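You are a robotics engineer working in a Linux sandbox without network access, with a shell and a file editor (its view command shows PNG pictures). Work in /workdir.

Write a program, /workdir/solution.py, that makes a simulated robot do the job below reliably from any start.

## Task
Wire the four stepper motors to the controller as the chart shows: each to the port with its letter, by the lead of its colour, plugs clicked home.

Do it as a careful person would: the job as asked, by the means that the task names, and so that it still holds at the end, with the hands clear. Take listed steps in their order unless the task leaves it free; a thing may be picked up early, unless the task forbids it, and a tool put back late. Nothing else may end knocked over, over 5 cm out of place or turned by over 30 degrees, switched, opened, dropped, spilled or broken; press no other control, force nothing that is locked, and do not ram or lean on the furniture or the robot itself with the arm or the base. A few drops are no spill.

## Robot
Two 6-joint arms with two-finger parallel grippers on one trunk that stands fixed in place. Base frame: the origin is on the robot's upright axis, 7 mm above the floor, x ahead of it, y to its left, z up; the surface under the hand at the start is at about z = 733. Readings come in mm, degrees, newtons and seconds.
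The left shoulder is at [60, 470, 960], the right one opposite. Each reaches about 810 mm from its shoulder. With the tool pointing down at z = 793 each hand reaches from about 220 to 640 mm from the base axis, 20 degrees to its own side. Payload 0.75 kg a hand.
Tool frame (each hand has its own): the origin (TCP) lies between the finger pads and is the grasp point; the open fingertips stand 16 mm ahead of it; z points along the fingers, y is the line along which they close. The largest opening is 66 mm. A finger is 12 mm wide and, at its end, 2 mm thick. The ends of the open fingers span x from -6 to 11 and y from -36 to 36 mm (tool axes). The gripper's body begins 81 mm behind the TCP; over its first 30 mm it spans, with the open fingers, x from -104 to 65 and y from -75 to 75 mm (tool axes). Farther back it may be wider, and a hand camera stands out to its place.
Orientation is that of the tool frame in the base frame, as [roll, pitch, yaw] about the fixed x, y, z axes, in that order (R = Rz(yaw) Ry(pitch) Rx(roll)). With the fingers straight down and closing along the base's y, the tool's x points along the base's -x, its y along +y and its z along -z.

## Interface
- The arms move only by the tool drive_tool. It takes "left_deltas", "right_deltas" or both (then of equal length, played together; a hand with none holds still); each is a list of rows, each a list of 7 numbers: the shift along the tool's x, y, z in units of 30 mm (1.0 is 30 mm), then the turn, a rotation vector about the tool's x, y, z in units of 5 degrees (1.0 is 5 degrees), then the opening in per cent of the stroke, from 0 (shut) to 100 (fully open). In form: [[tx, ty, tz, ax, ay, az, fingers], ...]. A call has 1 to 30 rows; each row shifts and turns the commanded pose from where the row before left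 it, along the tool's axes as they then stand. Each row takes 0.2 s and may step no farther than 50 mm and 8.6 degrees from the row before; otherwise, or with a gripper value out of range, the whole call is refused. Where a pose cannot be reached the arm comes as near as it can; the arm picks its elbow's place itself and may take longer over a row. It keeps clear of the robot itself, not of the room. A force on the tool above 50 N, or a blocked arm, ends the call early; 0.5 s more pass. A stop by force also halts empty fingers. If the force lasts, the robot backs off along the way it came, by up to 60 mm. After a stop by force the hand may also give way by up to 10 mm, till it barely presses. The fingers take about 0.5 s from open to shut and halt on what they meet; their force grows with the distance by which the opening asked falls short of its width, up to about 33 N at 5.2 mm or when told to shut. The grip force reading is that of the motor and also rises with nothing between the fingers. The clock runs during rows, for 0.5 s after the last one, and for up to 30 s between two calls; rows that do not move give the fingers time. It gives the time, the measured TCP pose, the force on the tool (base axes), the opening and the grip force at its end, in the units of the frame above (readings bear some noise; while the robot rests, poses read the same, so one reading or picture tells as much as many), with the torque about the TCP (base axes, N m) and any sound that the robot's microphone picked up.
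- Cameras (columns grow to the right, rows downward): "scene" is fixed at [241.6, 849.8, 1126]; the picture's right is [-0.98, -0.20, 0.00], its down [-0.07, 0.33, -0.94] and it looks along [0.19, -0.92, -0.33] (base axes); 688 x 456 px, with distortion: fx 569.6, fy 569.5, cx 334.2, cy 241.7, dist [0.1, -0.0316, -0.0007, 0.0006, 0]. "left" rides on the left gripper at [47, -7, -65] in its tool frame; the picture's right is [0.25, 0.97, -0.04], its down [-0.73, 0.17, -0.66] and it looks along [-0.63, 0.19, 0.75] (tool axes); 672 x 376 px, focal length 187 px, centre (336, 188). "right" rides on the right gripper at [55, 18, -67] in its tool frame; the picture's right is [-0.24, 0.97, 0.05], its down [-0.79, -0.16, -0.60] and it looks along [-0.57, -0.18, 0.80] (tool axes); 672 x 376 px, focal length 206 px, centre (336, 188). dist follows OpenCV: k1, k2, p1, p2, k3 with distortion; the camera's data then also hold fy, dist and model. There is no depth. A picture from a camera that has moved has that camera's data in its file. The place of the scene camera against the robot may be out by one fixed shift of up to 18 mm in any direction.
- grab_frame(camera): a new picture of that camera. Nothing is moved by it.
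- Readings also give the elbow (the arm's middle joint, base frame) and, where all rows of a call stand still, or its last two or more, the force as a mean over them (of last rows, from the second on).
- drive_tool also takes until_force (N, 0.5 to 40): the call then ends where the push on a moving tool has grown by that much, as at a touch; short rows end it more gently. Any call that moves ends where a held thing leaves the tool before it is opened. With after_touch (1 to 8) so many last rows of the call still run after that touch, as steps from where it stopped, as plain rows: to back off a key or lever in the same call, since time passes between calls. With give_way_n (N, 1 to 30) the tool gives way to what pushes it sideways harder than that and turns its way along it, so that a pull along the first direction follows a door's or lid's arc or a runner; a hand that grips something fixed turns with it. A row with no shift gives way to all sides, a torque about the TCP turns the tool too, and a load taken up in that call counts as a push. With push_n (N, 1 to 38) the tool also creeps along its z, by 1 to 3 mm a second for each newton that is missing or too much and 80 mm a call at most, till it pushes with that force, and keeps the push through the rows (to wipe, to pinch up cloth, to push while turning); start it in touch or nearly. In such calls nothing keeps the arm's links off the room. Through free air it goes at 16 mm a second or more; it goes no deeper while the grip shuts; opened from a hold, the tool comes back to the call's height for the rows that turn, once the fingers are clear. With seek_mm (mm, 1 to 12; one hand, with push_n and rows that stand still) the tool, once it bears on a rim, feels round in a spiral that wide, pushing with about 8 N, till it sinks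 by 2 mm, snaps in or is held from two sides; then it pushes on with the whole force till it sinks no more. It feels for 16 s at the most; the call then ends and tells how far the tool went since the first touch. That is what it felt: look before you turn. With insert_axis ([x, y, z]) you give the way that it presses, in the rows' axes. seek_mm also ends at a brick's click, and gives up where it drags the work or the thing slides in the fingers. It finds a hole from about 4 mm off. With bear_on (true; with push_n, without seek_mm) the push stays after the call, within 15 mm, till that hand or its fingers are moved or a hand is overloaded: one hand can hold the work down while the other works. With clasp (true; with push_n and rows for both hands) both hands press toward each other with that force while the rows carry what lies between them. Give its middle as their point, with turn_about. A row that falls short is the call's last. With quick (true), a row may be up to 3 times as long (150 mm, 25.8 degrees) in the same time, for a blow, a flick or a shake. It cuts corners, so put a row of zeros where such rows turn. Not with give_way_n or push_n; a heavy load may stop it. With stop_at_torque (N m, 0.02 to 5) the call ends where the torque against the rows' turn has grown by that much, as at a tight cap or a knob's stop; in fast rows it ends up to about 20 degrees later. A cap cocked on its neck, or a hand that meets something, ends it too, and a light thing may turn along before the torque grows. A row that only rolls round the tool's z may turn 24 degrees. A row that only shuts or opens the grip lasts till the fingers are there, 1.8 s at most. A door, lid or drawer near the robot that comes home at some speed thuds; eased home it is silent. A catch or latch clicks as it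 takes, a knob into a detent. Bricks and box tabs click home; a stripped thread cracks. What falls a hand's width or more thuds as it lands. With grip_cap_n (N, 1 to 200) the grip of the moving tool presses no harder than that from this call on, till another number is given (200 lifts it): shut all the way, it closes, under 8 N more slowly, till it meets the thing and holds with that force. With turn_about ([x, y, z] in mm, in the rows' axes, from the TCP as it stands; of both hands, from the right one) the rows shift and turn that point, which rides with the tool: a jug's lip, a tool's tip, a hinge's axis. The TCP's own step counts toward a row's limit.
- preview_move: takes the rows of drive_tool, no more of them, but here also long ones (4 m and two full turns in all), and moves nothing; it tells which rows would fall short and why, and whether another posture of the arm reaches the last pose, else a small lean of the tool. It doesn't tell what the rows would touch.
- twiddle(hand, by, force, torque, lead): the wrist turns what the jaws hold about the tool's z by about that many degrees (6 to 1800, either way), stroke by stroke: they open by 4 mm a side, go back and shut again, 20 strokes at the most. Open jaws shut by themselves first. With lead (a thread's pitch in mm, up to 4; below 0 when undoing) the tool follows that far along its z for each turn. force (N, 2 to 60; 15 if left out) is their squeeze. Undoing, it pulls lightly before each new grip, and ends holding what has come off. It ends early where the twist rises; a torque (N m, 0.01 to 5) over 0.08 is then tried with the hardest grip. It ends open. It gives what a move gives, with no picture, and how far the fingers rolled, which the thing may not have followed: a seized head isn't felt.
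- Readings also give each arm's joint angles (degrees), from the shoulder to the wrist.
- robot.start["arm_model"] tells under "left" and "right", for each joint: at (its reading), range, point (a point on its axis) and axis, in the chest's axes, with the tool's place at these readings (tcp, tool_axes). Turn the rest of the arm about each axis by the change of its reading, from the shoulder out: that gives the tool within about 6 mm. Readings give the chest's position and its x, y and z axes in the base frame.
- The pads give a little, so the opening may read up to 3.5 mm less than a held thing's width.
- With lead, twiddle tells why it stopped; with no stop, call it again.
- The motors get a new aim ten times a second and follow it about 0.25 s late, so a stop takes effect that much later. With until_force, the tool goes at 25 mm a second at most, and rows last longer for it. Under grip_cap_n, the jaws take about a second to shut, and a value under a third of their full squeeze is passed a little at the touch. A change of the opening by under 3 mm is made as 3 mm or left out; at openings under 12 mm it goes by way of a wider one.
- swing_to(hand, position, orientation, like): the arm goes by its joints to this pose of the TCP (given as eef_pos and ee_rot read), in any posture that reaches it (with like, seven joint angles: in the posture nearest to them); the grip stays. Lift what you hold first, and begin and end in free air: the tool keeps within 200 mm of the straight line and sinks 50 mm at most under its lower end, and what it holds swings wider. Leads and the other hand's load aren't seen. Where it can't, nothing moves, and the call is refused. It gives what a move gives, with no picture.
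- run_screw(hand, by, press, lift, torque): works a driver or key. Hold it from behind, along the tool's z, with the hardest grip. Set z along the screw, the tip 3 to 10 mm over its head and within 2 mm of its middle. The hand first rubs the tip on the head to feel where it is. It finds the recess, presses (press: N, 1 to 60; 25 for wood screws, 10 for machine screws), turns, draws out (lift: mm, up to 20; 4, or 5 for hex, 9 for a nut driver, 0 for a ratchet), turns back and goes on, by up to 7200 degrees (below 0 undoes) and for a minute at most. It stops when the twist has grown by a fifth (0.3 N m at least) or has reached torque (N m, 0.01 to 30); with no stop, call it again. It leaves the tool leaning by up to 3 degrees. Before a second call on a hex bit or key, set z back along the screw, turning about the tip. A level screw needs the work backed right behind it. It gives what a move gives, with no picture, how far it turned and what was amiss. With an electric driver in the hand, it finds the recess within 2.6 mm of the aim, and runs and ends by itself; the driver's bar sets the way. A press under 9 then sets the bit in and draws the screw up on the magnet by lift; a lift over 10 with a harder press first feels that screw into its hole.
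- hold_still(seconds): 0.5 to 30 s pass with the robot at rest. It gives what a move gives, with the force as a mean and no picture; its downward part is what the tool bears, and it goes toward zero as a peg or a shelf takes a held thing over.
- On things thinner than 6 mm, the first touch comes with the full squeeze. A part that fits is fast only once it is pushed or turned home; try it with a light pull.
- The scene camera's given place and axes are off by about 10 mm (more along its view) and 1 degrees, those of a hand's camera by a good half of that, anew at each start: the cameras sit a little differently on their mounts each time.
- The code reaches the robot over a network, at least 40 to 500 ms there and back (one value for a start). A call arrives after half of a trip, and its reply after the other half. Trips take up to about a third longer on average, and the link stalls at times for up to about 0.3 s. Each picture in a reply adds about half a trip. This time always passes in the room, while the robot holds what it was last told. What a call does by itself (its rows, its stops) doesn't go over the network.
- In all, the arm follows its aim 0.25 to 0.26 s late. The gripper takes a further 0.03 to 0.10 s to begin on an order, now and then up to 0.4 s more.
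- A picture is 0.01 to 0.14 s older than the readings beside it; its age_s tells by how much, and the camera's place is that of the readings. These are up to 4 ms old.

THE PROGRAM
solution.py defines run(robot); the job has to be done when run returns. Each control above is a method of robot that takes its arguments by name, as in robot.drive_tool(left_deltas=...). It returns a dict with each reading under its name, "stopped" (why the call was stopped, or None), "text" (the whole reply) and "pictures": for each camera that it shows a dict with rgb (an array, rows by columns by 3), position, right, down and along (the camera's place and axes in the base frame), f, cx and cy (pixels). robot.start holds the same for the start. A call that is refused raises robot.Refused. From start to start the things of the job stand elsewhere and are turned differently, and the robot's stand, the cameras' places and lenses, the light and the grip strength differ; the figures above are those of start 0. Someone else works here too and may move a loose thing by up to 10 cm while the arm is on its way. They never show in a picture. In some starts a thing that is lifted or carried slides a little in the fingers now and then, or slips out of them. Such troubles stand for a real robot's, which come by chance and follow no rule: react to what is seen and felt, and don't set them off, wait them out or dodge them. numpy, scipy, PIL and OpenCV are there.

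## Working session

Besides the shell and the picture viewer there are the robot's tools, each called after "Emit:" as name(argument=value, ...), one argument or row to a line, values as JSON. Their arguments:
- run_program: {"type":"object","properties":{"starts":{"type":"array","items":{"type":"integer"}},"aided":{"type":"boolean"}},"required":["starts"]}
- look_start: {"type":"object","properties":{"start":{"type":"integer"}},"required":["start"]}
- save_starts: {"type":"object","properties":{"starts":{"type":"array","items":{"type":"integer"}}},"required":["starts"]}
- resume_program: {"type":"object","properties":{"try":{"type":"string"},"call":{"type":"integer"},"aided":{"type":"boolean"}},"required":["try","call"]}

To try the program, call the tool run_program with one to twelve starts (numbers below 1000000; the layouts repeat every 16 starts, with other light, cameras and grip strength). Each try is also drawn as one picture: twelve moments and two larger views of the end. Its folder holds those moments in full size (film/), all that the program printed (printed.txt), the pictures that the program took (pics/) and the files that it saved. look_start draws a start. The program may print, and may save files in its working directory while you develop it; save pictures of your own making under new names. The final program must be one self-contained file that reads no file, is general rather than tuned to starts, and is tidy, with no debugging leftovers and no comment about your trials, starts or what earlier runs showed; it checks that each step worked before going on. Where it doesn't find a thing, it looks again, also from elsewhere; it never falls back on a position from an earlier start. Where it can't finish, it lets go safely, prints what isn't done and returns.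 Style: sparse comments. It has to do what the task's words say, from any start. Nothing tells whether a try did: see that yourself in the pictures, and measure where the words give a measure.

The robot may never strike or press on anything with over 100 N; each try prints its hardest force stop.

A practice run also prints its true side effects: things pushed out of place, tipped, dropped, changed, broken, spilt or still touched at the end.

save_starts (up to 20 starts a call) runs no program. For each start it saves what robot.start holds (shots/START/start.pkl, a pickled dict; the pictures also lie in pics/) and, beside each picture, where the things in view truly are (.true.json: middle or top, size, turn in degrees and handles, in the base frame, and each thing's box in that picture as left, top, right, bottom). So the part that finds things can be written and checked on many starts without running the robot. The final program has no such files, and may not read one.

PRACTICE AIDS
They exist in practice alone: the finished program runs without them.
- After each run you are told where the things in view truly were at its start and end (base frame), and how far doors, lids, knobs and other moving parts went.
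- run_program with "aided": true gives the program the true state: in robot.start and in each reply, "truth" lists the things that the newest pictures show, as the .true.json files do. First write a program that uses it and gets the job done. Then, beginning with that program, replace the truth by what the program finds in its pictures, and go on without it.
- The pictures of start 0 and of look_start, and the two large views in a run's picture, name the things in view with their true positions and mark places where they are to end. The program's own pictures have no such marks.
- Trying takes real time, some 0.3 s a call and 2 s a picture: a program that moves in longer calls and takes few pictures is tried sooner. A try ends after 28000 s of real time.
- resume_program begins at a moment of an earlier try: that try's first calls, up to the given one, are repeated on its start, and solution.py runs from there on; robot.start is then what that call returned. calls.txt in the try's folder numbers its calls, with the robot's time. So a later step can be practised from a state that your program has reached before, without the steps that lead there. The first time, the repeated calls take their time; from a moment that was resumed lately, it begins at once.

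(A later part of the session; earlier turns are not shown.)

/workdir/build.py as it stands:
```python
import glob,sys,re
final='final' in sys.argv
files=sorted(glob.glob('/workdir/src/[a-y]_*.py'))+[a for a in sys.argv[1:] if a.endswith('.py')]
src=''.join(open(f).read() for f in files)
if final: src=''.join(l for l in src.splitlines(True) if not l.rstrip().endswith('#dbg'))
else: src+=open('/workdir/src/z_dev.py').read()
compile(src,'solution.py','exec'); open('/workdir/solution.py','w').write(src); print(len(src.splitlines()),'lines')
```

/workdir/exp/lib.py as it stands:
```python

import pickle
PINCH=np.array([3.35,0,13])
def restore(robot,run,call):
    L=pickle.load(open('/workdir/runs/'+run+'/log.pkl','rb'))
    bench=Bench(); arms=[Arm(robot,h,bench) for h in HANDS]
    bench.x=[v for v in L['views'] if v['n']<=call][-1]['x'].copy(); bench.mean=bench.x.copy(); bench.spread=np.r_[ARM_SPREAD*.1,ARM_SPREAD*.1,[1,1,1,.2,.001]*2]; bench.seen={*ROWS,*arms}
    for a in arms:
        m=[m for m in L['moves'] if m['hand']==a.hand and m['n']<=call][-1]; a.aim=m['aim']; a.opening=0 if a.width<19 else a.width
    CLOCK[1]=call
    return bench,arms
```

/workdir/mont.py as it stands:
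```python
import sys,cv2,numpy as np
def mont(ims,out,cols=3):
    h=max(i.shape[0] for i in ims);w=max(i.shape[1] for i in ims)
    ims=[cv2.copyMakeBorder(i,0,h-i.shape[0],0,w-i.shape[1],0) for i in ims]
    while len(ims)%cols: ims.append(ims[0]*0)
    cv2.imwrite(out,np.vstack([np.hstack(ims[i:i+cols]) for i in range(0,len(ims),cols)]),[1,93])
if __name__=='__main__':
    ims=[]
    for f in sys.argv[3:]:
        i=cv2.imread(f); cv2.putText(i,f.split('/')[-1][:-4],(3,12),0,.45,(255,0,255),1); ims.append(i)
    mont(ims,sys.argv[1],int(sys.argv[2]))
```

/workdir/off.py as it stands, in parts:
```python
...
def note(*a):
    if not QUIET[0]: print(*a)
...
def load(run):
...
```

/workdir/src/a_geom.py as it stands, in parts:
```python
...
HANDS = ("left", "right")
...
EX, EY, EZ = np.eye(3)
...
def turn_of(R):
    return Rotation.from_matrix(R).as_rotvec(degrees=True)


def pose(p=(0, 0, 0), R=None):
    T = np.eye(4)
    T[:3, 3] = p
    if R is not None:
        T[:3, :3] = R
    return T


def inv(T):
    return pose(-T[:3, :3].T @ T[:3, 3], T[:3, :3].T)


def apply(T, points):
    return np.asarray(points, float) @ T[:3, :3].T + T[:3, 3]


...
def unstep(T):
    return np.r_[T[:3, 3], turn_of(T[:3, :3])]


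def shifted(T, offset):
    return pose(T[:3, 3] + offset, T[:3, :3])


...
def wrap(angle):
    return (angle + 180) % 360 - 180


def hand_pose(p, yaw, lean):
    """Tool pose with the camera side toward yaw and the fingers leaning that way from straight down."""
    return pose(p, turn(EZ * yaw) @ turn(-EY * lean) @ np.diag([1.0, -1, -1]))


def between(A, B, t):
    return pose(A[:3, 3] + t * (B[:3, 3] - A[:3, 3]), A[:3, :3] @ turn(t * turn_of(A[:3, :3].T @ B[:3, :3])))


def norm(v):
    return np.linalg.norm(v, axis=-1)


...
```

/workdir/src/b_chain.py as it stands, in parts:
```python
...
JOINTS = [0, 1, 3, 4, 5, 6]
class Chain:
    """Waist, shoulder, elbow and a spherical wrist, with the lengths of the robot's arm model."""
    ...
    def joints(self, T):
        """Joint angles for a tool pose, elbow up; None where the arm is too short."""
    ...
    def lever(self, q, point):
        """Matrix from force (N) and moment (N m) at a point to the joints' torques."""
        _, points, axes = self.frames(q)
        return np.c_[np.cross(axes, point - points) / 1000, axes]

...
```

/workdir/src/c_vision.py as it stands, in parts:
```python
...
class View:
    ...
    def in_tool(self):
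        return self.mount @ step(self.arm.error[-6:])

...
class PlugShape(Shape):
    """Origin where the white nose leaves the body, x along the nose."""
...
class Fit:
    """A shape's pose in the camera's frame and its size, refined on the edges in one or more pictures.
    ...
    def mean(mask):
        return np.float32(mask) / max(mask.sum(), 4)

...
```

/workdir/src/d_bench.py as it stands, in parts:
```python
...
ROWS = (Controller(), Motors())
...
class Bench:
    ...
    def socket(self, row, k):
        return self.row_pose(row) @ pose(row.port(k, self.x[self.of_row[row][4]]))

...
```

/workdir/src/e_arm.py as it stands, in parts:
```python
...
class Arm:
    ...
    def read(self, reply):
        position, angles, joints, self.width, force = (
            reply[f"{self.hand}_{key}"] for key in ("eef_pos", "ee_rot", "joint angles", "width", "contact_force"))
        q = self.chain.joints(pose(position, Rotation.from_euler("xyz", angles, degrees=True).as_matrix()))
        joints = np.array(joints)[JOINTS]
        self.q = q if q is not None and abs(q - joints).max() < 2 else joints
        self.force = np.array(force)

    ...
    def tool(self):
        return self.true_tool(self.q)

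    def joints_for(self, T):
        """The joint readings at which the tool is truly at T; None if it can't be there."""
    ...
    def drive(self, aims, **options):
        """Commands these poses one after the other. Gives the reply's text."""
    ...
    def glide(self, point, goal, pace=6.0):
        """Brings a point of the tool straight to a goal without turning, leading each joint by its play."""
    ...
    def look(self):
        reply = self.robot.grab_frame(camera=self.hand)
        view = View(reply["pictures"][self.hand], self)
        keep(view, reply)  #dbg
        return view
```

Emit:
resume_program(
  try="007_start0",
  call=80,
)

```text
start 0: the program ran to its end; ended at 188 s after 26 calls; force stops 0; side effects: mw yellow lead a is still touched; picture: runs/008_start0/film.png
truly, at the start (base frame, mm): green motor lead middle [355.0, 122.0, 736.0]; green motor plug middle [395.0, 367.0, 740.0], turned 1.0 degrees; green motor plug middle [267.0, -108.0, 740.0], turned 153.0 degrees; yellow motor lead middle [334.0, 35.0, 736.0]; yellow motor plug middle [280.0, 275.0, 740.0], turned -3.0 degrees; yellow motor plug middle [380.0, -208.0, 740.0], turned -166.0 degrees; blue motor lead middle [499.0, 138.0, 736.0]; blue motor plug middle [482.0, 373.0, 740.0], turned 14.0 degrees; blue motor plug middle [440.0, -77.0, 740.0], turned 128.0 degrees; red motor lead middle [510.0, 123.0, 736.0]; red motor plug middle [422.0, 347.0, 740.0], turned 33.0 degrees; red motor plug middle [500.0, -114.0, 740.0], turned 163.0 degrees; dropper bottle middle [259.0, 430.0, 786.0], turned -122.0 degrees; dusting brush middle [327.0, 485.0, 788.0], turned -133.0 degrees
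truly, at the end (base frame, mm): green motor lead middle [363.0, 123.0, 736.0]; green motor plug middle [395.0, 367.0, 740.0], turned 0.0 degrees; green motor plug middle [271.0, -102.0, 740.0], turned 150.0 degrees; yellow motor lead middle [389.0, 76.0, 739.0]; yellow motor plug middle [515.0, 255.0, 754.0], turned -86.0 degrees; yellow motor plug middle [374.0, -166.0, 740.0], turned -164.0 degrees; blue motor lead middle [499.0, 138.0, 736.0]; blue motor plug middle [482.0, 373.0, 740.0], turned 14.0 degrees; blue motor plug middle [440.0, -77.0, 740.0], turned 128.0 degrees; red motor lead middle [510.0, 123.0, 736.0]; red motor plug middle [422.0, 347.0, 740.0], turned 33.0 degrees; red motor plug middle [500.0, -114.0, 740.0], turned 163.0 degrees; dusting brush middle [327.0, 485.0, 788.0], turned -133.0 degrees; dropper bottle middle [259.0, 430.0, 786.0], turned -122.0 degrees; cleaning caddy middle [480.0, 578.0, 754.0], turned -52.0 degrees; grease pot middle [254.0, 570.0, 765.0], turned -43.0 degrees
   0.0 #81 0.98 [-12.67  -0.49  -0.23  -2.34  -5.82   0.41]
   0.0 #81    settle [-0.83 -0.47  0.66]
 170.7 #82    settle [-1.63  0.7  -0.51]
 171.7 #83    settle [ 0.05 -0.55  0.39]
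 172.6 #84    settle [-0.44 -0.43 -0.03]
 173.7 #85    settle [-0.18 -0.49 -0.57]
 174.6 #86    settle [ 0.69 -0.27  0.36]
 175.7 #87    settle [-0.07 -1.91  1.1 ] end
 177.0 #90 0 [-1.28  0.52 -1.75] [-7.4  3.9  3.1] slip [-0.37  0.2  -0.73 -2.14  0.04 -0.15]
 178.3 #92 2 [-0.15  0.02 -1.42] [-7.8  4.1  4.9] slip [ 0.13 -0.05 -0.5  -3.17  0.79  0.28]
 179.7 #94 4 [ 0.07 -0.47 -1.98] [-10.3   4.3   5.1] slip [ 0.12 -0.19 -0.65 -1.4   0.39  0.07]
 181.0 #96 6 [ 0.14 -1.72 -3.25] [-15.1   5.5   6.7] slip [-0.19  0.07 -0.42  0.07  0.68 -0.13]
 182.4 #98 8 [ 0.04 -2.67 -4.21] [-16.6   5.5   6.6] slip [ 0.07  0.08 -1.13 -0.29  0.66 -0.31]
 183.7 #100 10 [ 0.09 -3.22 -4.7 ] [-16.6   6.9   7.4] slip [ 0.23 -0.08 -0.85 -2.82  0.76 -0.11]
 185.1 #102 12 [ 0.39 -4.   -6.06] [-21.1   8.2   8.9] slip [-0.01 -0.08 -0.85 -0.34  0.37 -0.57]
 186.4 #104 14 [ 0.25 -5.27 -7.32] [-23.6   7.6   9.9] slip [-0.13 -0.28 -0.51 -2.56  0.38 -0.23]
 187.7 #106 16 [ 0.5  -5.74 -7.91] [-25.2   7.2  10.8] slip [-0.16 -0.23 -0.48 -3.04 -0.96  0.1 ]
 187.7 #106 cpu 0.64
```

```bash
cd /workdir && cat > t4.py <<'EOF'
from off import *
for run,a0 in (('007_start0',71),('008_start0',0)):
    L=pickle.load(open('runs/'+run+'/log.pkl','rb')); ch=Chain(L['model']['left'],[0,0,960])
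    M=[m for m in L['moves'] if m['n']>=a0]
    if a0: q0=M[-1]['q']
    for m in M:
        c=ch.joints(m['aim']); print(m['n'],'cmd',c-q0,'q',m['q']-q0,'lag',c-m['q'],'tau',ch.lever(m['q'],ch.tool(m['q'])[:3,3])@np.r_[m['force'],m['moment']])
print(q0)
EOF
python3 t4.py
```

```text
71 cmd [ 1.93 -1.64  2.87  0.81  1.23  1.1 ] q [ 2.44 -2.3   3.45  1.6   1.28  0.54] lag [-0.52  0.66 -0.58 -0.79 -0.05  0.56] tau [-0.08 -1.43  0.97  0.16  0.5  -0.02]
72 cmd [ 1.71 -0.92  2.65 -0.47  1.15  2.31] q [ 2.21 -1.5   3.03  0.63  1.21  1.32] lag [-0.51  0.58 -0.38 -1.11 -0.05  0.98] tau [ 0.2  -1.32  1.22  0.2   0.45 -0.02]
73 cmd [ 1.43 -0.84  2.49 -0.56  1.01  2.14] q [ 1.93 -1.51  2.97  0.23  1.08  1.59] lag [-0.5   0.67 -0.48 -0.79 -0.07  0.55] tau [-0.19 -1.21  1.26  0.24  0.56  0.01]
74 cmd [ 1.37 -0.77  2.48 -0.75  0.99  2.29] q [ 1.92 -1.51  2.95  0.25  1.07  1.57] lag [-0.55  0.73 -0.47 -0.99 -0.09  0.72] tau [-0.02 -0.99  1.68  0.32  0.51  0.02]
76 cmd [-0.52  0.66 -0.46  0.86 -0.07 -1.26] q [-0.    0.    0.    1.56 -0.03 -1.56] lag [-0.52  0.65 -0.46 -0.7  -0.04  0.3 ] tau [ 0.24 -0.06  2.46  0.45  0.28  0.05]
77 cmd [ 0.36 -0.83 -1.98  8.39  0.46 -8.68] q [ 0.33 -0.07 -1.47  8.68  0.37 -8.63] lag [ 0.03 -0.75 -0.51 -0.29  0.09 -0.05] tau [-0.49  2.99  2.03  0.41 -0.27  0.07]
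78 cmd [-0.49 -0.78 -0.18  3.53 -0.08 -4.14] q [ 0.03 -0.18 -0.54  4.5  -0.04 -4.88] lag [-0.52 -0.6   0.36 -0.97 -0.04  0.74] tau [ 0.86  1.22 -1.88 -0.37 -0.74 -0.07]
79 cmd [-0.54  0.58  0.49 -1.15 -0.02  0.91] q [0. 0. 0. 0. 0. 0.] lag [-0.54  0.58  0.49 -1.15 -0.02  0.91] tau [ 0.58 -1.58 -1.39 -0.25  0.   -0.02]
82 cmd [-0.36  0.51 -0.78  2.07 -0.   -2.43] q [-0.01  0.02 -0.29  2.57  0.   -2.44] lag [-0.35  0.5  -0.49 -0.5  -0.    0.  ] tau [-0.3   0.    2.23  0.36  0.36  0.  ]
83 cmd [-0.4   0.61 -1.19  2.73 -0.03 -3.19] q [ 0.    0.09 -0.78  3.54  0.   -3.49] lag [-0.4   0.53 -0.4  -0.81 -0.03  0.3 ] tau [-0.42  0.    2.4   0.43  0.51  0.04]
84 cmd [-0.5   0.71  0.37 -1.12  0.    0.93] q [-0.01  0.16 -0.13  0.01  0.05  0.08] lag [-0.49  0.55  0.49 -1.13 -0.04  0.85] tau [ 0.55 -1.8  -1.87 -0.32  0.03 -0.02]
85 cmd [-0.52 -0.57 -1.86  6.87 -0.06 -7.82] q [-0.    0.13 -1.44  7.4   0.01 -7.94] lag [-0.52 -0.7  -0.42 -0.52 -0.06  0.12] tau [ 0.41  2.34  1.62  0.34 -0.4   0.07]
86 cmd [-0.59 -0.87 -1.94  7.72 -0.07 -8.8 ] q [-0.1   0.04 -1.66  8.32 -0.02 -8.9 ] lag [-0.49 -0.91 -0.29 -0.6  -0.05  0.1 ] tau [-0.01  3.12  2.15  0.42 -0.25  0.06]
87 cmd [0.18 0.72 0.09 0.11 0.32 0.21] q [ 0.18  0.1  -0.5   1.47  0.14 -1.05] lag [-0.    0.62  0.58 -1.36  0.18  1.26] tau [ 0.04 -1.97 -1.81 -0.32  0.06 -0.03]
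89 cmd [-0.76  1.06 -1.36  1.79 -0.21 -2.49] q [-0.3   0.5  -0.89  2.29 -0.15 -2.54] lag [-0.46  0.55 -0.46 -0.5  -0.06  0.04] tau [-0.26  0.09  2.55  0.48  0.46  0.06]
91 cmd [-1.    1.07 -2.    3.04 -0.35 -4.08] q [-0.43  0.51 -1.25  3.37 -0.36 -3.91] lag [-0.58  0.56 -0.75 -0.32  0.01 -0.18] tau [-0.29 -0.68  2.28  0.43  0.63  0.07]
93 cmd [-1.19  1.23 -2.38  3.39 -0.45 -4.64] q [-0.43  0.6  -1.49  4.18 -0.45 -4.79] lag [-0.76  0.62 -0.89 -0.79 -0.    0.15] tau [ 0.15 -0.35  3.11  0.56  0.5   0.06]
95 cmd [-1.38  1.39 -2.76  3.74 -0.56 -5.19] q [-0.38  0.83 -1.78  4.7  -0.59 -5.32] lag [-0.99  0.56 -0.98 -0.96  0.03  0.13] tau [ 0.64 -0.24  4.56  0.78  0.53  0.05]
97 cmd [-1.56  1.55 -3.14  4.11 -0.66 -5.76] q [-0.34  0.97 -1.99  5.31 -0.7  -6.03] lag [-1.22  0.58 -1.15 -1.21  0.05  0.27] tau [0.97 0.06 5.1  0.84 0.47 0.03]
99 cmd [-1.75  1.72 -3.53  4.48 -0.75 -6.33] q [-0.36  1.04 -2.08  5.46 -0.84 -6.42] lag [-1.38  0.68 -1.45 -0.99  0.09  0.1 ] tau [ 0.37 -0.15  5.23  0.88  0.72  0.05]
101 cmd [-1.93  1.88 -3.91  4.86 -0.85 -6.9 ] q [-0.37  1.27 -2.36  5.94 -0.99 -6.8 ] lag [-1.56  0.61 -1.55 -1.09  0.14 -0.1 ] tau [ 0.66 -0.03  6.62  1.17  0.84  0.14]
103 cmd [-2.11  2.05 -4.3   5.24 -0.94 -7.48] q [-0.26  1.5  -2.66  6.63 -1.03 -7.37] lag [-1.84  0.55 -1.64 -1.39  0.09 -0.12] tau [ 1.44 -0.22  7.    1.24  0.71  0.16]
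105 cmd [-2.29  2.21 -4.69  5.63 -1.04 -8.07] q [-0.29  1.6  -2.8   6.84 -1.15 -7.67] lag [-1.99  0.61 -1.89 -1.2   0.12 -0.4 ] tau [ 1.95 -0.32  7.32  1.25  0.65  0.1 ]
[ 35.33  33.16 115.51 -93.66  23.63 -50.32]
```

```bash
cd /workdir && tail -22 runs/005_start0/solution.py | cut -c1-260; cut -c1-170 runs/005_start0/printed.txt | sed -n '1,200p' | awk 'NR%1==0' | head -75; cut -c1-150 runs/006_start0/printed.txt | head -40
```

```text
    ch=Chain(robot.start['arm_model'][h],[0,0,960])
    rd=lambda r:pose(r[h+'_eef_pos'],rot(r,h))
    ex=lambda r:[l for l in r['text'].split('\n') if not l.startswith(('left_','right_','chest','time'))]
    go('right',[300,-350,1000],ori(-90,0))
    go('left',[300,350,1000],ori(90,0))
    T0=hand_pose([480,230,790],0,40)
    go(h,[480,230,850],T0[:3,:3]); r=go(h,T0[:3,3],T0[:3,:3]); q0=ch.joints(T0); print(q0,ch.joints(rd(r))-q0)
    amp=np.array([.1,.2,.2,.2,.2,.2])
    for k in [0,1,2,3,4,5,6,7,8,7,6,5,4,3,2,1,0,-1,-2,-3,-4,-4,-4,0,2,4,4.5,5,5.25,5.5,5.75,6]:
        T=ch.tool(q0+k*amp*[1,-1,1,1,1,1]); r=go(h,T[:3,3],T[:3,:3]); q=ch.joints(rd(r))
        print('%5.2f'%k,q-q0,'lag',ch.joints(T)-q,'F',r[h+'_contact_force'],r[h+'_moment'])
    r=go(h,T0[:3,3],T0[:3,:3],g=0)
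    r=go(h,[520,240,780])
    for x in range(524,560,4):
        r=go(h,[x,240,780],hold=2); q=ch.joints(rd(r)); print(x,r[h+'_eef_pos'],'lag',ch.joints(pose(*b.cmd[h]))-q,'F',r[h+'_contact_force'],r[h+'_moment'])
        if r[h+'_contact_force'][0]<-32: break
    print(ch.lever(q,apply(rd(r),[8,0,16]))[:,:3].T)
    r=go(h,[500,240,780]);print(ex(r))
    r=go(h,[560,240,780],step=3,until_force=15);print(ex(r),r[h+'_eef_pos'],r[h+'_contact_force'])
    r=robot.drive_tool(left_deltas=[[0,0,0,0,0,0,0]]*10,push_n=15,insert_axis=(T0[:3,:3].T@EX).tolist());print(ex(r),r[h+'_eef_pos'],r[h+'_contact_force'])
    r=robot.drive_tool(left_deltas=[[0,0,-1,0,0,0,0]]*6);print(ex(r),r[h+'_eef_pos'])
    r=robot.drive_tool(left_deltas=[[0,1,0,0,0,0,0]]*14);print(ex(r),r[h+'_eef_pos'],list(r))
[ 39.46  30.64 114.02 -84.64  24.22 -63.65] [ 0.19 -0.46 -0.26  1.81  0.03 -1.95]
 0.00 [ 0.19 -0.38 -0.22  1.3   0.03 -1.59] lag [-0.19  0.38  0.22 -1.3  -0.03  1.59] F [-3.4, 1.2, 5.0] [0.08, -0.01, 0.08]
 1.00 [ 0.23 -0.41 -0.19  0.32  0.13 -0.21] lag [-0.13  0.21  0.39 -0.12  0.07  0.41] F [0.0, 0.1, 2.7] [-0.06, 0.1, -0.1]
 2.00 [ 0.2  -0.43 -0.13  0.39  0.05  0.18] lag [0.   0.03 0.53 0.01 0.35 0.22] F [2.9, -2.3, 0.0] [0.12, 0.0, 0.03]
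 3.00 [ 0.22 -0.42 -0.13  1.45  0.28 -0.31] lag [ 0.08 -0.18  0.73 -0.85  0.32  0.91] F [2.4, -1.4, -0.4] [-0.15, 0.05, -0.04]
 4.00 [ 0.29 -0.44  0.03  1.69  0.97 -0.18] lag [ 0.11 -0.36  0.77 -0.89 -0.17  0.98] F [3.7, -2.7, -1.8] [-0.09, 0.08, -0.19]
 5.00 [ 0.28 -0.43  0.41  0.92  0.97  0.98] lag [ 0.22 -0.57  0.59  0.08  0.03  0.02] F [6.3, -3.2, -2.6] [-0.08, 0.08, -0.1]
 6.00 [ 0.39 -0.41  0.55  0.83  1.14  1.13] lag [ 0.21 -0.79  0.65  0.37  0.06  0.07] F [6.2, -4.5, -4.2] [-0.06, 0.05, -0.12]
 7.00 [ 0.32 -0.53  0.98  1.18  1.07  1.51] lag [ 0.38 -0.87  0.42  0.22  0.33 -0.11] F [4.8, -2.7, -6.3] [-0.1, 0.02, -0.08]
 8.00 [ 0.61 -0.69  1.08  1.52  1.49  1.56] lag [ 0.19 -0.91  0.52  0.08  0.11  0.04] F [6.8, -5.0, -5.7] [-0.06, 0.1, -0.11]
 7.00 [ 0.61 -0.67  1.08  1.49  1.49  1.6 ] lag [ 0.09 -0.73  0.32 -0.09 -0.09 -0.2 ] F [4.0, -1.9, -4.9] [-0.08, 0.04, -0.11]
 6.00 [ 0.64 -0.62  1.02  2.09  1.54  0.77] lag [-0.04 -0.58  0.18 -0.89 -0.34  0.43] F [-1.8, 0.6, -2.4] [0.09, -0.05, 0.09]
 5.00 [ 0.66 -0.65  1.03  0.4   1.18  1.6 ] lag [-0.16 -0.35 -0.03  0.6  -0.18 -0.6 ] F [1.8, -1.2, -1.4] [0.1, -0.04, 0.08]
 4.00 [ 0.65 -0.65  1.02  0.34  1.12  1.57] lag [-0.25 -0.15 -0.22  0.46 -0.32 -0.77] F [-3.2, 2.2, 1.7] [0.11, -0.06, -0.02]
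 3.00 [ 0.59 -0.69  0.9   0.6   0.86  0.84] lag [-0.29  0.09 -0.3   0.   -0.26 -0.24] F [-5.4, 3.4, -0.1] [0.02, -0.07, 0.11]
 2.00 [ 0.63 -0.72  0.71  0.52  0.88  0.92] lag [-0.43  0.32 -0.31 -0.12 -0.48 -0.52] F [-5.8, 4.9, 2.3] [0.03, -0.08, 0.11]
 1.00 [ 0.31 -0.69  0.37  1.    0.06 -0.11] lag [-0.21  0.49 -0.17 -0.8   0.14  0.31] F [-6.6, 4.7, 3.4] [0.04, -0.14, 0.11]
 0.00 [ 0.29 -0.48  0.21  0.86  0.03 -0.36] lag [-0.29  0.48 -0.21 -0.86 -0.03  0.36] F [-6.4, 3.0, 3.4] [-0.04, -0.03, 0.25]
-1.00 [ 0.22 -0.23 -0.08  0.81 -0.07 -0.47] lag [-0.32  0.43 -0.12 -1.01 -0.13  0.27] F [-6.2, 3.4, 2.9] [-0.01, -0.04, 0.18]
-2.00 [ 0.27  0.01 -0.25  0.51  0.   -0.59] lag [-0.47  0.39 -0.15 -0.91 -0.4   0.19] F [-7.0, 4.0, 3.2] [-0.06, -0.01, 0.24]
-3.00 [ 0.07  0.19 -0.27 -0.72 -0.51 -0.24] lag [-0.37  0.41 -0.33  0.12 -0.09 -0.36] F [-5.1, 2.6, 4.7] [0.12, -0.05, 0.06]
-4.00 [-0.06  0.36 -0.68  0.02 -0.8  -1.19] lag [-0.34  0.44 -0.12 -0.82 -0.    0.39] F [-6.4, 5.1, 2.8] [-0.1, 0.03, -0.05]
-4.00 [-0.07  0.36 -0.68 -0.19 -0.73 -1.08] lag [-0.33  0.44 -0.12 -0.61 -0.07  0.28] F [-7.2, 4.5, 3.3] [-0.15, 0.06, -0.04]
-4.00 [-0.07  0.36 -0.68 -0.19 -0.73 -1.08] lag [-0.33  0.44 -0.12 -0.61 -0.07  0.28] F [-7.1, 5.4, 3.3] [-0.16, 0.02, -0.05]
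 0.00 [-0.12  0.37 -0.69  0.58 -0.29 -0.67] lag [ 0.12 -0.37  0.69 -0.58  0.29  0.67] F [3.8, -2.9, -4.0] [-0.11, 0.02, -0.03]
 2.00 [-0.07  0.34 -0.19  1.04  0.   -0.32] lag [ 0.27 -0.74  0.59 -0.64  0.4   0.72] F [6.5, -3.9, -4.6] [-0.01, 0.05, -0.18]
 4.00 [ 0.12 -0.06  0.37  1.07  0.53  0.63] lag [ 0.28 -0.74  0.43 -0.27  0.27  0.17] F [5.7, -2.0, -6.8] [-0.17, 0.02, -0.06]
 4.50 [ 0.14 -0.13  0.42  1.35  0.5   0.38] lag [ 0.31 -0.77  0.48 -0.45  0.4   0.52] F [6.1, -5.2, -6.2] [-0.08, 0.07, 0.05]
 5.00 [ 0.29 -0.27  0.43  1.55  0.9   0.19] lag [ 0.21 -0.73  0.57 -0.55  0.1   0.81] F [6.5, -5.5, -6.0] [0.1, -0.03, -0.04]
 5.25 [ 0.3  -0.31  0.42  1.69  0.94  0.19] lag [ 0.23 -0.74  0.63 -0.64  0.11  0.86] F [6.0, -5.8, -6.2] [0.17, -0.08, -0.02]
 5.50 [ 0.3  -0.31  0.42  1.69  0.94  0.19] lag [ 0.25 -0.79  0.68 -0.59  0.16  0.91] F [7.5, -4.7, -5.9] [0.11, -0.06, -0.03]
 5.75 [ 0.33 -0.38  0.68  1.42  1.02  0.54] lag [ 0.25 -0.77  0.47 -0.27  0.13  0.61] F [7.4, -5.6, -5.0] [0.12, -0.02, 0.06]
 6.00 [ 0.29 -0.41  0.74  1.51  0.92  0.53] lag [ 0.31 -0.79  0.46 -0.31  0.28  0.67] F [5.6, -2.7, -6.1] [0.11, -0.02, -0.12]
524 [518.7, 239.6, 781.9] lag [-0.46  0.76 -1.02  0.1  -0.23 -0.93] F [-19.4, 9.5, 12.2] [-0.08, -0.06, 0.05]
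528 [518.9, 239.5, 781.9] lag [-0.78  1.11 -1.64 -0.01 -0.45 -1.1 ] F [-25.2, 12.8, 14.7] [-0.12, -0.07, 0.06]
532 [519.3, 239.3, 781.6] lag [-1.07  1.39 -2.15 -0.43 -0.61 -1.16] F [-38.0, 17.4, 23.7] [-0.14, -0.14, 0.08]
[[-0.23 -0.15 -0.33 -0.06  0.05 -0.  ]
 [-0.48  0.11  0.23  0.03  0.21  0.01]
 [ 0.   -0.52 -0.3  -0.05  0.04 -0.  ]]
["left joints allow a turn about the tool's z of: [110.0, -240.0]"]
["left joints allow a turn about the tool's z of: [100.0, -240.0]", "stopped in row 9 (left hand): the force on the tool changed by as much as was asked; the commanded po
["left joints allow a turn about the tool's z of: [100.0, -250.0]"] [519.1, 237.5, 781.9] [-27.8, 11.8, 16.7]
["left joints allow a turn about the tool's z of: [80.0, -270.0]"] [416.6, 238.7, 916.9]
['left hand out of reach, approached as far as the arm can: row 11 (row 11: the arm is stretched; short by 11.0 mm and 0.0 degrees)', "left joints allow a turn about the 
a [0. 0. 0.] pos [-0.3 -2.5  3.4] rot [-0.08 -0.3  -0.16] wrist [-1.1  -1.93  2.72]
a [0. 0. 0.] pos [-0.3 -2.5  3.4] rot [-0.08 -0.3  -0.16] wrist [-1.1  -1.93  2.72]
a [0. 0. 0.] pos [-0.3 -2.5  3.4] rot [-0.08 -0.3  -0.16] wrist [-1.1  -1.93  2.72]
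a [0. 0. 0.] pos [-0.3 -2.5  3.4] rot [-0.08 -0.3  -0.16] wrist [-1.1  -1.93  2.72]
a [0. 0. 0.] pos [-0.3 -2.5  3.4] rot [-0.08 -0.3  -0.16] wrist [-1.1  -1.93  2.72]
a [0.05 0.   0.  ] pos [-0.3 -2.5  3.4] rot [-0.08 -0.3  -0.16] wrist [-1.1  -1.93  2.72]
a [0. 0. 0.] pos [-0.3 -2.5  3.4] rot [-0.08 -0.3  -0.16] wrist [-1.1  -1.93  2.72]
a [0.05 0.   0.  ] pos [-0.3 -2.5  3.4] rot [-0.08 -0.3  -0.16] wrist [-1.1  -1.93  2.72]
a [0. 0. 0.] pos [-0.3 -2.5  3.4] rot [-0.08 -0.3  -0.16] wrist [-1.1  -1.93  2.72]
a [0.05 0.   0.  ] pos [-0.3 -2.5  3.4] rot [-0.08 -0.3  -0.16] wrist [-1.1  -1.93  2.72]
a [0.5 0.  0. ] pos [ 0.1 -1.7  2.4] rot [-0.08 -0.2  -0.16] wrist [-0.43 -1.13  1.95]
a [0. 0. 0.] pos [ 0.1 -1.7  2.4] rot [-0.08 -0.2  -0.16] wrist [-0.43 -1.13  1.95]
a [0.5 0.  0. ] pos [ 0.1 -1.7  2.4] rot [-0.08 -0.2  -0.16] wrist [-0.43 -1.13  1.95]
a [0. 0. 0.] pos [ 0.1 -1.7  2.4] rot [-0.08 -0.2  -0.16] wrist [-0.43 -1.13  1.95]
a [0.5 0.  0. ] pos [ 0.1 -1.7  2.4] rot [-0.08 -0.2  -0.16] wrist [-0.43 -1.13  1.95]
x [0. 0. 0.] pos [ 0.1 -1.7  2.4] rot [-0.08 -0.2  -0.16] wrist [-0.43 -1.13  1.95]
x [1. 0. 0.] pos [ 0.1 -1.7  2.4] rot [-0.08 -0.2  -0.16] wrist [-0.43 -1.13  1.95]
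x [2. 0. 0.] pos [ 0.1 -1.7  2.2] rot [-0.08 -0.2  -0.16] wrist [-0.43 -1.13  1.75]
x [3. 0. 0.] pos [ 1.  -1.5  2.2] rot [-0.15 -0.2   0.07] wrist [ 0.47 -1.25  1.75]
x [4. 0. 0.] pos [ 2.3 -1.9  1.8] rot [-0.23 -0.2   0.11] wrist [ 1.76 -1.53  1.35]
x [5. 0. 0.] pos [ 3.2 -1.4  2.1] rot [-0.23 -0.2   0.11] wrist [ 2.66 -1.03  1.65]
x [6. 0. 0.] pos [ 4.1 -1.1  2.3] rot [-0.23 -0.2   0.11] wrist [ 3.56 -0.73  1.85]
x [7. 0. 0.] pos [ 5.1 -2.   2.7] rot [-0.23 -0.2   0.11] wrist [ 4.56 -1.63  2.25]
x [8. 0. 0.] pos [ 6.5 -1.7  2.5] rot [-0.31 -0.2   0.04] wrist [ 5.96 -0.98  2.05]
x [9. 0. 0.] pos [ 7.5 -1.8  2.8] rot [-0.23 -0.2   0.11] wrist [ 6.96 -1.43  2.35]
x [10.  0.  0.] pos [ 8.6 -1.9  2.3] rot [-0.23 -0.2   0.11] wrist [ 8.06 -1.53  1.85]
x [11.  0.  0.] pos [ 9.4 -2.   2.6] rot [-0.23 -0.2   0.01] wrist [ 8.86 -1.4   2.15]
x [12.  0.  0.] pos [10.1 -2.   2.7] rot [-0.23 -0.2   0.01] wrist [ 9.56 -1.4   2.25]
x [13.  0.  0.] pos [10.7 -1.2  2.6] rot [-0.23 -0.1   0.11] wrist [10.43 -0.83  2.37]
y [13.  0.  0.] pos [11.1 -1.6  2.7] rot [-0.23 -0.1   0.11] wrist [10.83 -1.23  2.47]
y [13.  1.  0.] pos [11.2 -1.5  2.7] rot [-0.31 -0.1   0.04] wrist [10.93 -0.78  2.47]
y [13.  2.  0.] pos [11.8 -1.   3.2] rot [-0.15 -0.2  -0.13] wrist [11.27 -0.3   2.75]
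y [13.  3.  0.] pos [13.2 -0.6  3.4] rot [-0.15 -0.4  -0.23] wrist [12.14  0.32  2.5 ]
y [13.  4.  0.] pos [13.5  0.5  3.1] rot [-0.23 -0.3  -0.19] wrist [12.7   1.55  2.42]
y [13.  5.  0.] pos [14.3  0.7  3.4] rot [-0.23 -0.4  -0.19] wrist [13.24  1.75  2.5 ]
y [13.  6.  0.] pos [14.3  0.8  3.4] rot [-0.23 -0.5  -0.19] wrist [12.97  1.85  2.27]
y [13.  7.  0.] pos [14.7  2.6  3.1] rot [-0.23 -0.4  -0.09] wrist [13.63  3.42  2.2 ]
```

```bash
cd /workdir && cat > t5.py <<'EOF'
from off import *
L,M,am=pickle.load(open('runs/004_start0/log.pkl','rb'))
for h in HANDS:
    ch=Chain(am[h],[0,0,960]); D=[];A=[];B=[];C=[]
    for l in L:
        if l['h']!=h: continue
        r=l['r'];T=pose(r[h+'_eef_pos'],Rotation.from_euler('xyz',r[h+'_ee_rot'],degrees=True).as_matrix());j=np.array(r[h+'_joint angles'])[JOINTS]
        p=l['pic'];cam=pose(p['position'],Rotation.from_matrix(np.array([p['right'],p['down'],p['along']]).T).as_matrix())
        D.append(unstep(inv(ch.tool(j))@T));A.append(inv(T)@cam);B.append(inv(ch.tool(j))@cam);C.append(ch.joints(T)-j)
    print('fk vs pose',np.mean(D,0),np.std(D,0)); print('ik-j',np.mean(C,0),np.std(C,0))
    print('mount by pose',np.std([unstep(a@inv(A[0])) for a in A],0)); print('mount by joints',np.std([unstep(a@inv(B[0])) for a in B],0))
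print({k:v for k,v in p.items() if k!='rgb'})
EOF
python3 t5.py; cat runs/007_start0/pics/100_left.json | tr -d ' \n'
```

```text
fk vs pose [-0.03  0.1  -0.09 -0.02 -0.05 -0.05] [0.37 0.26 0.26 0.05 0.05 0.05]
ik-j [ 0.   -0.02 -0.01  0.07 -0.03 -0.01] [0.04 0.05 0.05 0.09 0.05 0.08]
mount by pose [0.17 0.21 0.16 0.07 0.05 0.06]
mount by joints [0.37 0.26 0.26 0.05 0.06 0.07]
fk vs pose [-0.05  0.03 -0.11 -0.01 -0.04  0.05] [0.35 0.24 0.17 0.05 0.05 0.05]
ik-j [ 0.   -0.02  0.    0.07 -0.01  0.  ] [0.02 0.05 0.1  0.08 0.07 0.08]
mount by pose [0.17 0.35 0.52 0.1  0.08 0.08]
mount by joints [0.39 0.31 0.55 0.09 0.09 0.08]
{'position': array([ 290.5, -148.6,  972.7]), 'right': array([-0.01, -0.97, -0.24]), 'down': array([-0.83,  0.14, -0.54]), 'along': array([ 0.56,  0.19, -0.81]), 'f': 206.4, 'cx': 336.0, 'cy': 188.0, 'age_s': 0.023}
{"position":[482.2,272.8,848.8],"right":[0.2752,-0.933,0.2319],"down":[-0.9612,-0.2716,0.0479],"along":[0.0183,-0.2361,-0.9716],"f":187.2,"cx":336.0,"cy":188.0,"age_s":0.035}
```

```bash
cd /workdir && cat > t6.py <<'EOF'
from off import *
import re
am=pickle.load(open('runs/004_start0/log.pkl','rb'))[2]; ch=Chain(am['left'],[0,0,960])
T0=hand_pose([480,230,790],0,40);q0=ch.joints(T0);amp=np.array([.1,.2,.2,.2,.2,.2])
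eu=lambda T:wrap(Rotation.from_matrix(T[:3,:3]).as_euler('xyz',degrees=True)-[180,-40,0])
for l in open('runs/005_start0/printed.txt').read().split('\n')[1:33]:
    n=[float(x) for x in re.findall(r'-?\d+\.\d*',l)]; k=n[0]; q=q0+n[1:7]; c=q0+k*amp*[1,-1,1,1,1,1]
    print(k,eu(ch.tool(c)),eu(ch.tool(np.r_[c[:3],q[3:]])))
EOF
python3 t6.py
```

```text
0.0 [0. 0. 0.] [ 0.59  0.47 -0.52]
1.0 [-0.11 -0.02  0.4 ] [0.11 0.06 0.01]
2.0 [-0.21 -0.03  0.8 ] [-0.33  0.12  0.5 ]
3.0 [-0.31 -0.04  1.2 ] [-0.33  0.42  1.01]
4.0 [-0.42 -0.06  1.59] [0.05 0.2  1.37]
5.0 [-0.52 -0.07  1.99] [-0.49 -0.09  1.87]
6.0 [-0.63 -0.08  2.39] [-0.41 -0.2   1.86]
7.0 [-0.73 -0.09  2.79] [-0.99 -0.03  2.67]
8.0 [-0.83 -0.11  3.19] [-0.85 -0.09  3.04]
7.0 [-0.73 -0.09  2.79] [-0.87 -0.1   3.16]
6.0 [-0.63 -0.08  2.39] [-0.46  0.11  2.87]
5.0 [-0.52 -0.07  1.99] [-0.53 -0.38  2.07]
4.0 [-0.42 -0.06  1.59] [-0.53 -0.38  2.06]
3.0 [-0.31 -0.04  1.2 ] [-0.29 -0.16  1.51]
2.0 [-0.21 -0.03  0.8 ] [-0.29 -0.2   1.62]
1.0 [-0.11 -0.02  0.4 ] [-0.43  0.34  0.94]
0.0 [0. 0. 0.] [-0.17  0.3   0.55]
-1.0 [ 0.11  0.02 -0.4 ] [-0.14  0.33  0.45]
-2.0 [ 0.21  0.03 -0.8 ] [0.2  0.19 0.04]
-3.0 [ 0.32  0.05 -1.2 ] [ 0.17 -0.04 -0.87]
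-4.0 [ 0.42  0.07 -1.6 ] [ 0.26  0.36 -1.12]
-4.0 [ 0.42  0.07 -1.6 ] [ 0.36  0.25 -1.23]
-4.0 [ 0.42  0.07 -1.6 ] [ 0.36  0.25 -1.23]
0.0 [0. 0. 0.] [-0.04  0.34 -0.18]
2.0 [-0.21 -0.03  0.8 ] [-0.33  0.38  0.62]
4.0 [-0.42 -0.06  1.59] [-0.67  0.17  1.69]
4.5 [-0.47 -0.06  1.79] [-0.64  0.29  1.64]
5.0 [-0.52 -0.07  1.99] [-0.24  0.18  1.58]
5.25 [-0.55 -0.07  2.09] [-0.29  0.22  1.72]
5.5 [-0.57 -0.08  2.19] [-0.29  0.22  1.7 ]
5.75 [-0.6  -0.08  2.29] [-0.35  0.08  1.81]
6.0 [-0.63 -0.08  2.39] [-0.49  0.16  1.88]
```

```bash
cd /workdir && cat > exp/e3.py <<'EOF'

def run(robot):
    b,(a,R)=restore(robot,'007_start0',80)
    v=a.look(); sh=PlugShape('yellow')
    H=pose(PINCH)@inv(hand_pose((-19,0,0),0,40))
    f=Fit([(v,sh)],inv(v.in_tool)@H,b.size,[3,3,1,2,3,5,1e-4]); H=v.in_tool@f.T
    S=b.socket(ROWS[0],1); tip=apply(H,EX*9*b.size)
    at=lambda:apply(inv(S)@a.tool,tip)
    for dy,dz in [(0,0),(0,1),(0,-.7),(0,2),(0,.5),(0,1.5),(1,.5),(-1,.5),(2,.5),(-2,.5),(.5,.5),(-.5,.5),(1.5,.5),(-1.5,.5),(0,-1.2),(0,2.7),(0,0)]:
        a.glide(tip,apply(S,[-20,dy,dz]),3); a.glide(tip,apply(S,[-11,dy,dz]),3); tr=[]
        for k in range(9):
            p=at(); tr.append(p)
            if p[0]>-1.2: break
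            a.drive([shifted(a.aim,S[:3,:3]@np.r_[min(2,-.4-p[0]),np.clip(.7*([dy,dz]-p[1:]),-.9,.9)])])
        a.drive([shifted(a.aim,S[:3,0]*1.5)]); p1=at()
        a.drive([shifted(a.aim,S[:3,0]*3)])
        print((dy,dz),'path',np.round([norm(t[1:]-[dy,dz]) for t in tr],1),p,p1,at(),a.force)
    v=a.look(); f=Fit([(v,sh)],inv(v.in_tool)@H,b.size,[3,3,1,2,3,5,1e-4])
    note('slip',unstep(inv(H)@v.in_tool@f.T))
EOF
python3 build.py exp/lib.py exp/e3.py
```

```text
902 lines
```

Emit:
resume_program(
  try="007_start0",
  call=80,
)

```text
start 0: the program ran to its end; ended at 353 s after 161 calls; force stops 0; side effects: mw yellow lead a is still touched; picture: runs/009_start0/film.png
truly, at the start (base frame, mm): green motor lead middle [355.0, 122.0, 736.0]; green motor plug middle [395.0, 367.0, 740.0], turned 1.0 degrees; green motor plug middle [267.0, -108.0, 740.0], turned 153.0 degrees; yellow motor lead middle [334.0, 35.0, 736.0]; yellow motor plug middle [280.0, 275.0, 740.0], turned -3.0 degrees; yellow motor plug middle [380.0, -208.0, 740.0], turned -166.0 degrees; blue motor lead middle [499.0, 138.0, 736.0]; blue motor plug middle [482.0, 373.0, 740.0], turned 14.0 degrees; blue motor plug middle [440.0, -77.0, 740.0], turned 128.0 degrees; red motor lead middle [510.0, 123.0, 736.0]; red motor plug middle [422.0, 347.0, 740.0], turned 33.0 degrees; red motor plug middle [500.0, -114.0, 740.0], turned 163.0 degrees; dropper bottle middle [259.0, 430.0, 786.0], turned -122.0 degrees; dusting brush middle [327.0, 485.0, 788.0], turned -133.0 degrees
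truly, at the end (base frame, mm): green motor lead middle [365.0, 123.0, 736.0]; green motor plug middle [394.0, 368.0, 740.0], turned 0.0 degrees; green motor plug middle [271.0, -101.0, 740.0], turned 149.0 degrees; yellow motor lead middle [390.0, 80.0, 740.0]; yellow motor plug middle [516.0, 260.0, 762.0], turned -86.0 degrees; yellow motor plug middle [374.0, -162.0, 740.0], turned -165.0 degrees; blue motor lead middle [499.0, 138.0, 736.0]; blue motor plug middle [482.0, 373.0, 740.0], turned 14.0 degrees; blue motor plug middle [440.0, -77.0, 740.0], turned 128.0 degrees; red motor lead middle [510.0, 123.0, 736.0]; red motor plug middle [422.0, 347.0, 740.0], turned 33.0 degrees; red motor plug middle [500.0, -114.0, 740.0], turned 163.0 degrees; dusting brush middle [327.0, 485.0, 788.0], turned -133.0 degrees; dropper bottle middle [259.0, 430.0, 786.0], turned -122.0 degrees; cleaning caddy middle [480.0, 578.0, 754.0], turned -52.0 degrees; grease pot middle [254.0, 570.0, 765.0], turned -43.0 degrees
(0, 0) path [2.9 1.5 0.8 1.4 0.5 0.3 0.9] [-0.53  0.81 -0.34] [ 0.79 -0.15  0.35] [ 2.03 -0.61  0.27] [-13.3   5.6   7.8]
(0, 1) path [0.3 1.  1.1 0.2 0.8 0.2] [-1.01 -0.14  0.86] [-0.58 -0.64  0.5 ] [ 1.11 -0.71  0.29] [-10.2   4.6   4. ]
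(0, -0.7) path [1.7 0.7 0.5 0.9 0.8 0.3] [-0.97  0.33 -0.64] [ 0.24 -0.83 -0.65] [ 1.3  -1.06 -0.64] [-11.3   4.3   6.4]
(0, 2) path [0.7 0.2 0.6 0.8 1.  0.5] [-0.97  0.28  2.47] [-0.11 -0.16  2.56] [ 0.81 -0.71  0.69] [-8.1  3.9  4.4]
(0, 0.5) path [0.4 0.4 0.5 0.3 0.7 0.3] [-0.92 -0.26  0.26] [ 0.27 -0.49  0.45] [ 1.73 -0.66  0.67] [-12.2   4.9   6.5]
(0, 1.5) path [0.9 0.5 0.6 0.2 0.2 0.9 0.3] [-0.22 -0.27  1.66] [ 0.45 -0.44  0.58] [ 1.49 -0.96  0.39] [-12.    4.1   7.2]
(1, 0.5) path [0.4 0.4 0.5 0.2 0.5 0.4] [-0.65  0.63  0.76] [0.31 0.3  0.58] [ 1.27 -0.02  0.59] [-10.8   4.7   4.7]
(-1, 0.5) path [0.7 0.5 0.4 0.5 0.4 0.2 0.8] [ 0.17 -1.72  0.06] [ 0.58 -1.54  0.16] [ 0.66 -1.53  0.07] [-14.5   6.    9.2]
(2, 0.5) path [1.1 0.6 0.7 0.7 0.5 0.1] [-1.14  1.95  0.56] [0.72 1.45 0.45] [1.36 0.96 0.37] [-11.2   4.    5.9]
(-2, 0.5) path [1.1 0.2 0.3 0.5 0.8 0.9 0.6] [-0.78 -2.14 -0.12] [ 0.13 -3.07 -1.21] [ 0.14 -3.9  -2.08] [-11.8   4.8   5. ]
(0.5, 0.5) path [0.6 0.2 0.8 0.6 0.8 0.6] [-0.95  0.56  1.06] [-0.01 -0.05  0.68] [ 1.15 -0.21  0.49] [-9.6  3.8  4.4]
(-0.5, 0.5) path [0.7 0.6 0.7 0.9 0.3 0.3 0.2] [-1.12 -0.27  0.47] [ 0.7  -1.34  0.56] [ 0.97 -1.45  0.37] [-14.1   5.8   8.3]
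(1.5, 0.5) path [0.6 0.8 0.5 0.4 0.4 0.5] [-0.22  1.01  0.66] [0.59 1.16 0.55] [1.99 0.03 0.37] [-11.3   4.9   6.7]
(-1.5, 0.5) path [0.6 0.4 0.9 0.6 0.4 0.6] [-1.07 -0.94  0.77] [ 0.56 -1.9   0.55] [ 0.64 -1.83  0.37] [-14.7   6.    8.7]
(0, -1.2) path [0.5 0.4 0.9 0.1 0.4 1.  1.2] [ 0.35 -0.86 -0.37] [ 0.84 -0.97 -0.36] [ 1.1  -1.08 -0.63] [-14.    6.2   8. ]
(0, 2.7) path [0.2 0.7 0.6 0.3 0.3 0.7] [-0.39  0.07  3.37] [0.02 0.53 2.89] [ 0.18 -0.76  2.03] [-12.    4.1   5. ]
(0, 0) path [0.5 0.4 0.6 0.6 0.1 0.5] [-0.96  0.51  0.06] [ 0.28 -0.34 -0.45] [ 1.34 -0.56 -0.64] [-10.6   4.1   6.1]
 352.8 #241 slip [ 0.01 -0.52 -1.8  -0.12  6.27 -0.67]
 352.8 #241 cpu 1.46
```

```bash
cd /workdir && cat > exp/e4.py <<'EOF'

def run(robot):
    b,(a,R)=restore(robot,'007_start0',80)
    v=a.look(); sh=PlugShape('yellow')
    H=pose(PINCH)@inv(hand_pose((-19,0,0),0,40))
    f=Fit([(v,sh)],inv(v.in_tool)@H,b.size,[3,3,1,2,3,5,1e-4]); H=v.in_tool@f.T
    S=b.socket(ROWS[0],1); tip=apply(H,EX*9*b.size)
    at=lambda:apply(inv(S)@a.tool,tip)
    def slip():
        v=a.look(); f=Fit([(v,sh)],inv(v.in_tool)@H,b.size,[3,3,1,2,3,5,1e-4]); return unstep(inv(H)@v.in_tool@f.T),[(t['centre'],t['tilt']) for t in v.truth if t['name']=='yellow motor plug' and t['centre'][1]>0]
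    print(slip())
    dy,dz=.3,.6
    a.glide(tip,apply(S,[-20,dy,dz]),3); a.glide(tip,apply(S,[-11,dy,dz]),3); tr=[]
    for k in range(9):
        p=at(); tr.append(p)
        if p[0]>-1.2: break
        a.drive([shifted(a.aim,S[:3,:3]@np.r_[min(2,-.4-p[0]),np.clip(.7*([dy,dz]-p[1:]),-.9,.9)])])
    K=np.array([55,230,210,80,150,10.])
    F0=a.force; lag=a.chain.joints(a.aim)-a.q; T0=a.tool; p0=at()
    print(p0,F0,lag)
    for F in [2,4,6,8,10,12,15,18,21,24,27,15,5,0,-4,-8,-12,-16,-20,-24,-28]:
        p=at(); T=shifted(T0,S[:3,0]*(p[0]-p0[0])); q=a.joints_for(T)
        c=q+lag+np.degrees(a.chain.lever(q,apply(T,tip))[:,:3]@S[:3,0]*F/K)
        a.drive([between(a.aim,a.chain.tool(c),.5),a.chain.tool(c)])
        print(F,at(),turn_of(a.tool[:3,:3]@T0[:3,:3].T),S[:3,:3].T@(a.force-F0),a.width,*slip())
EOF
python3 build.py exp/lib.py exp/e4.py
```

```text
908 lines
```

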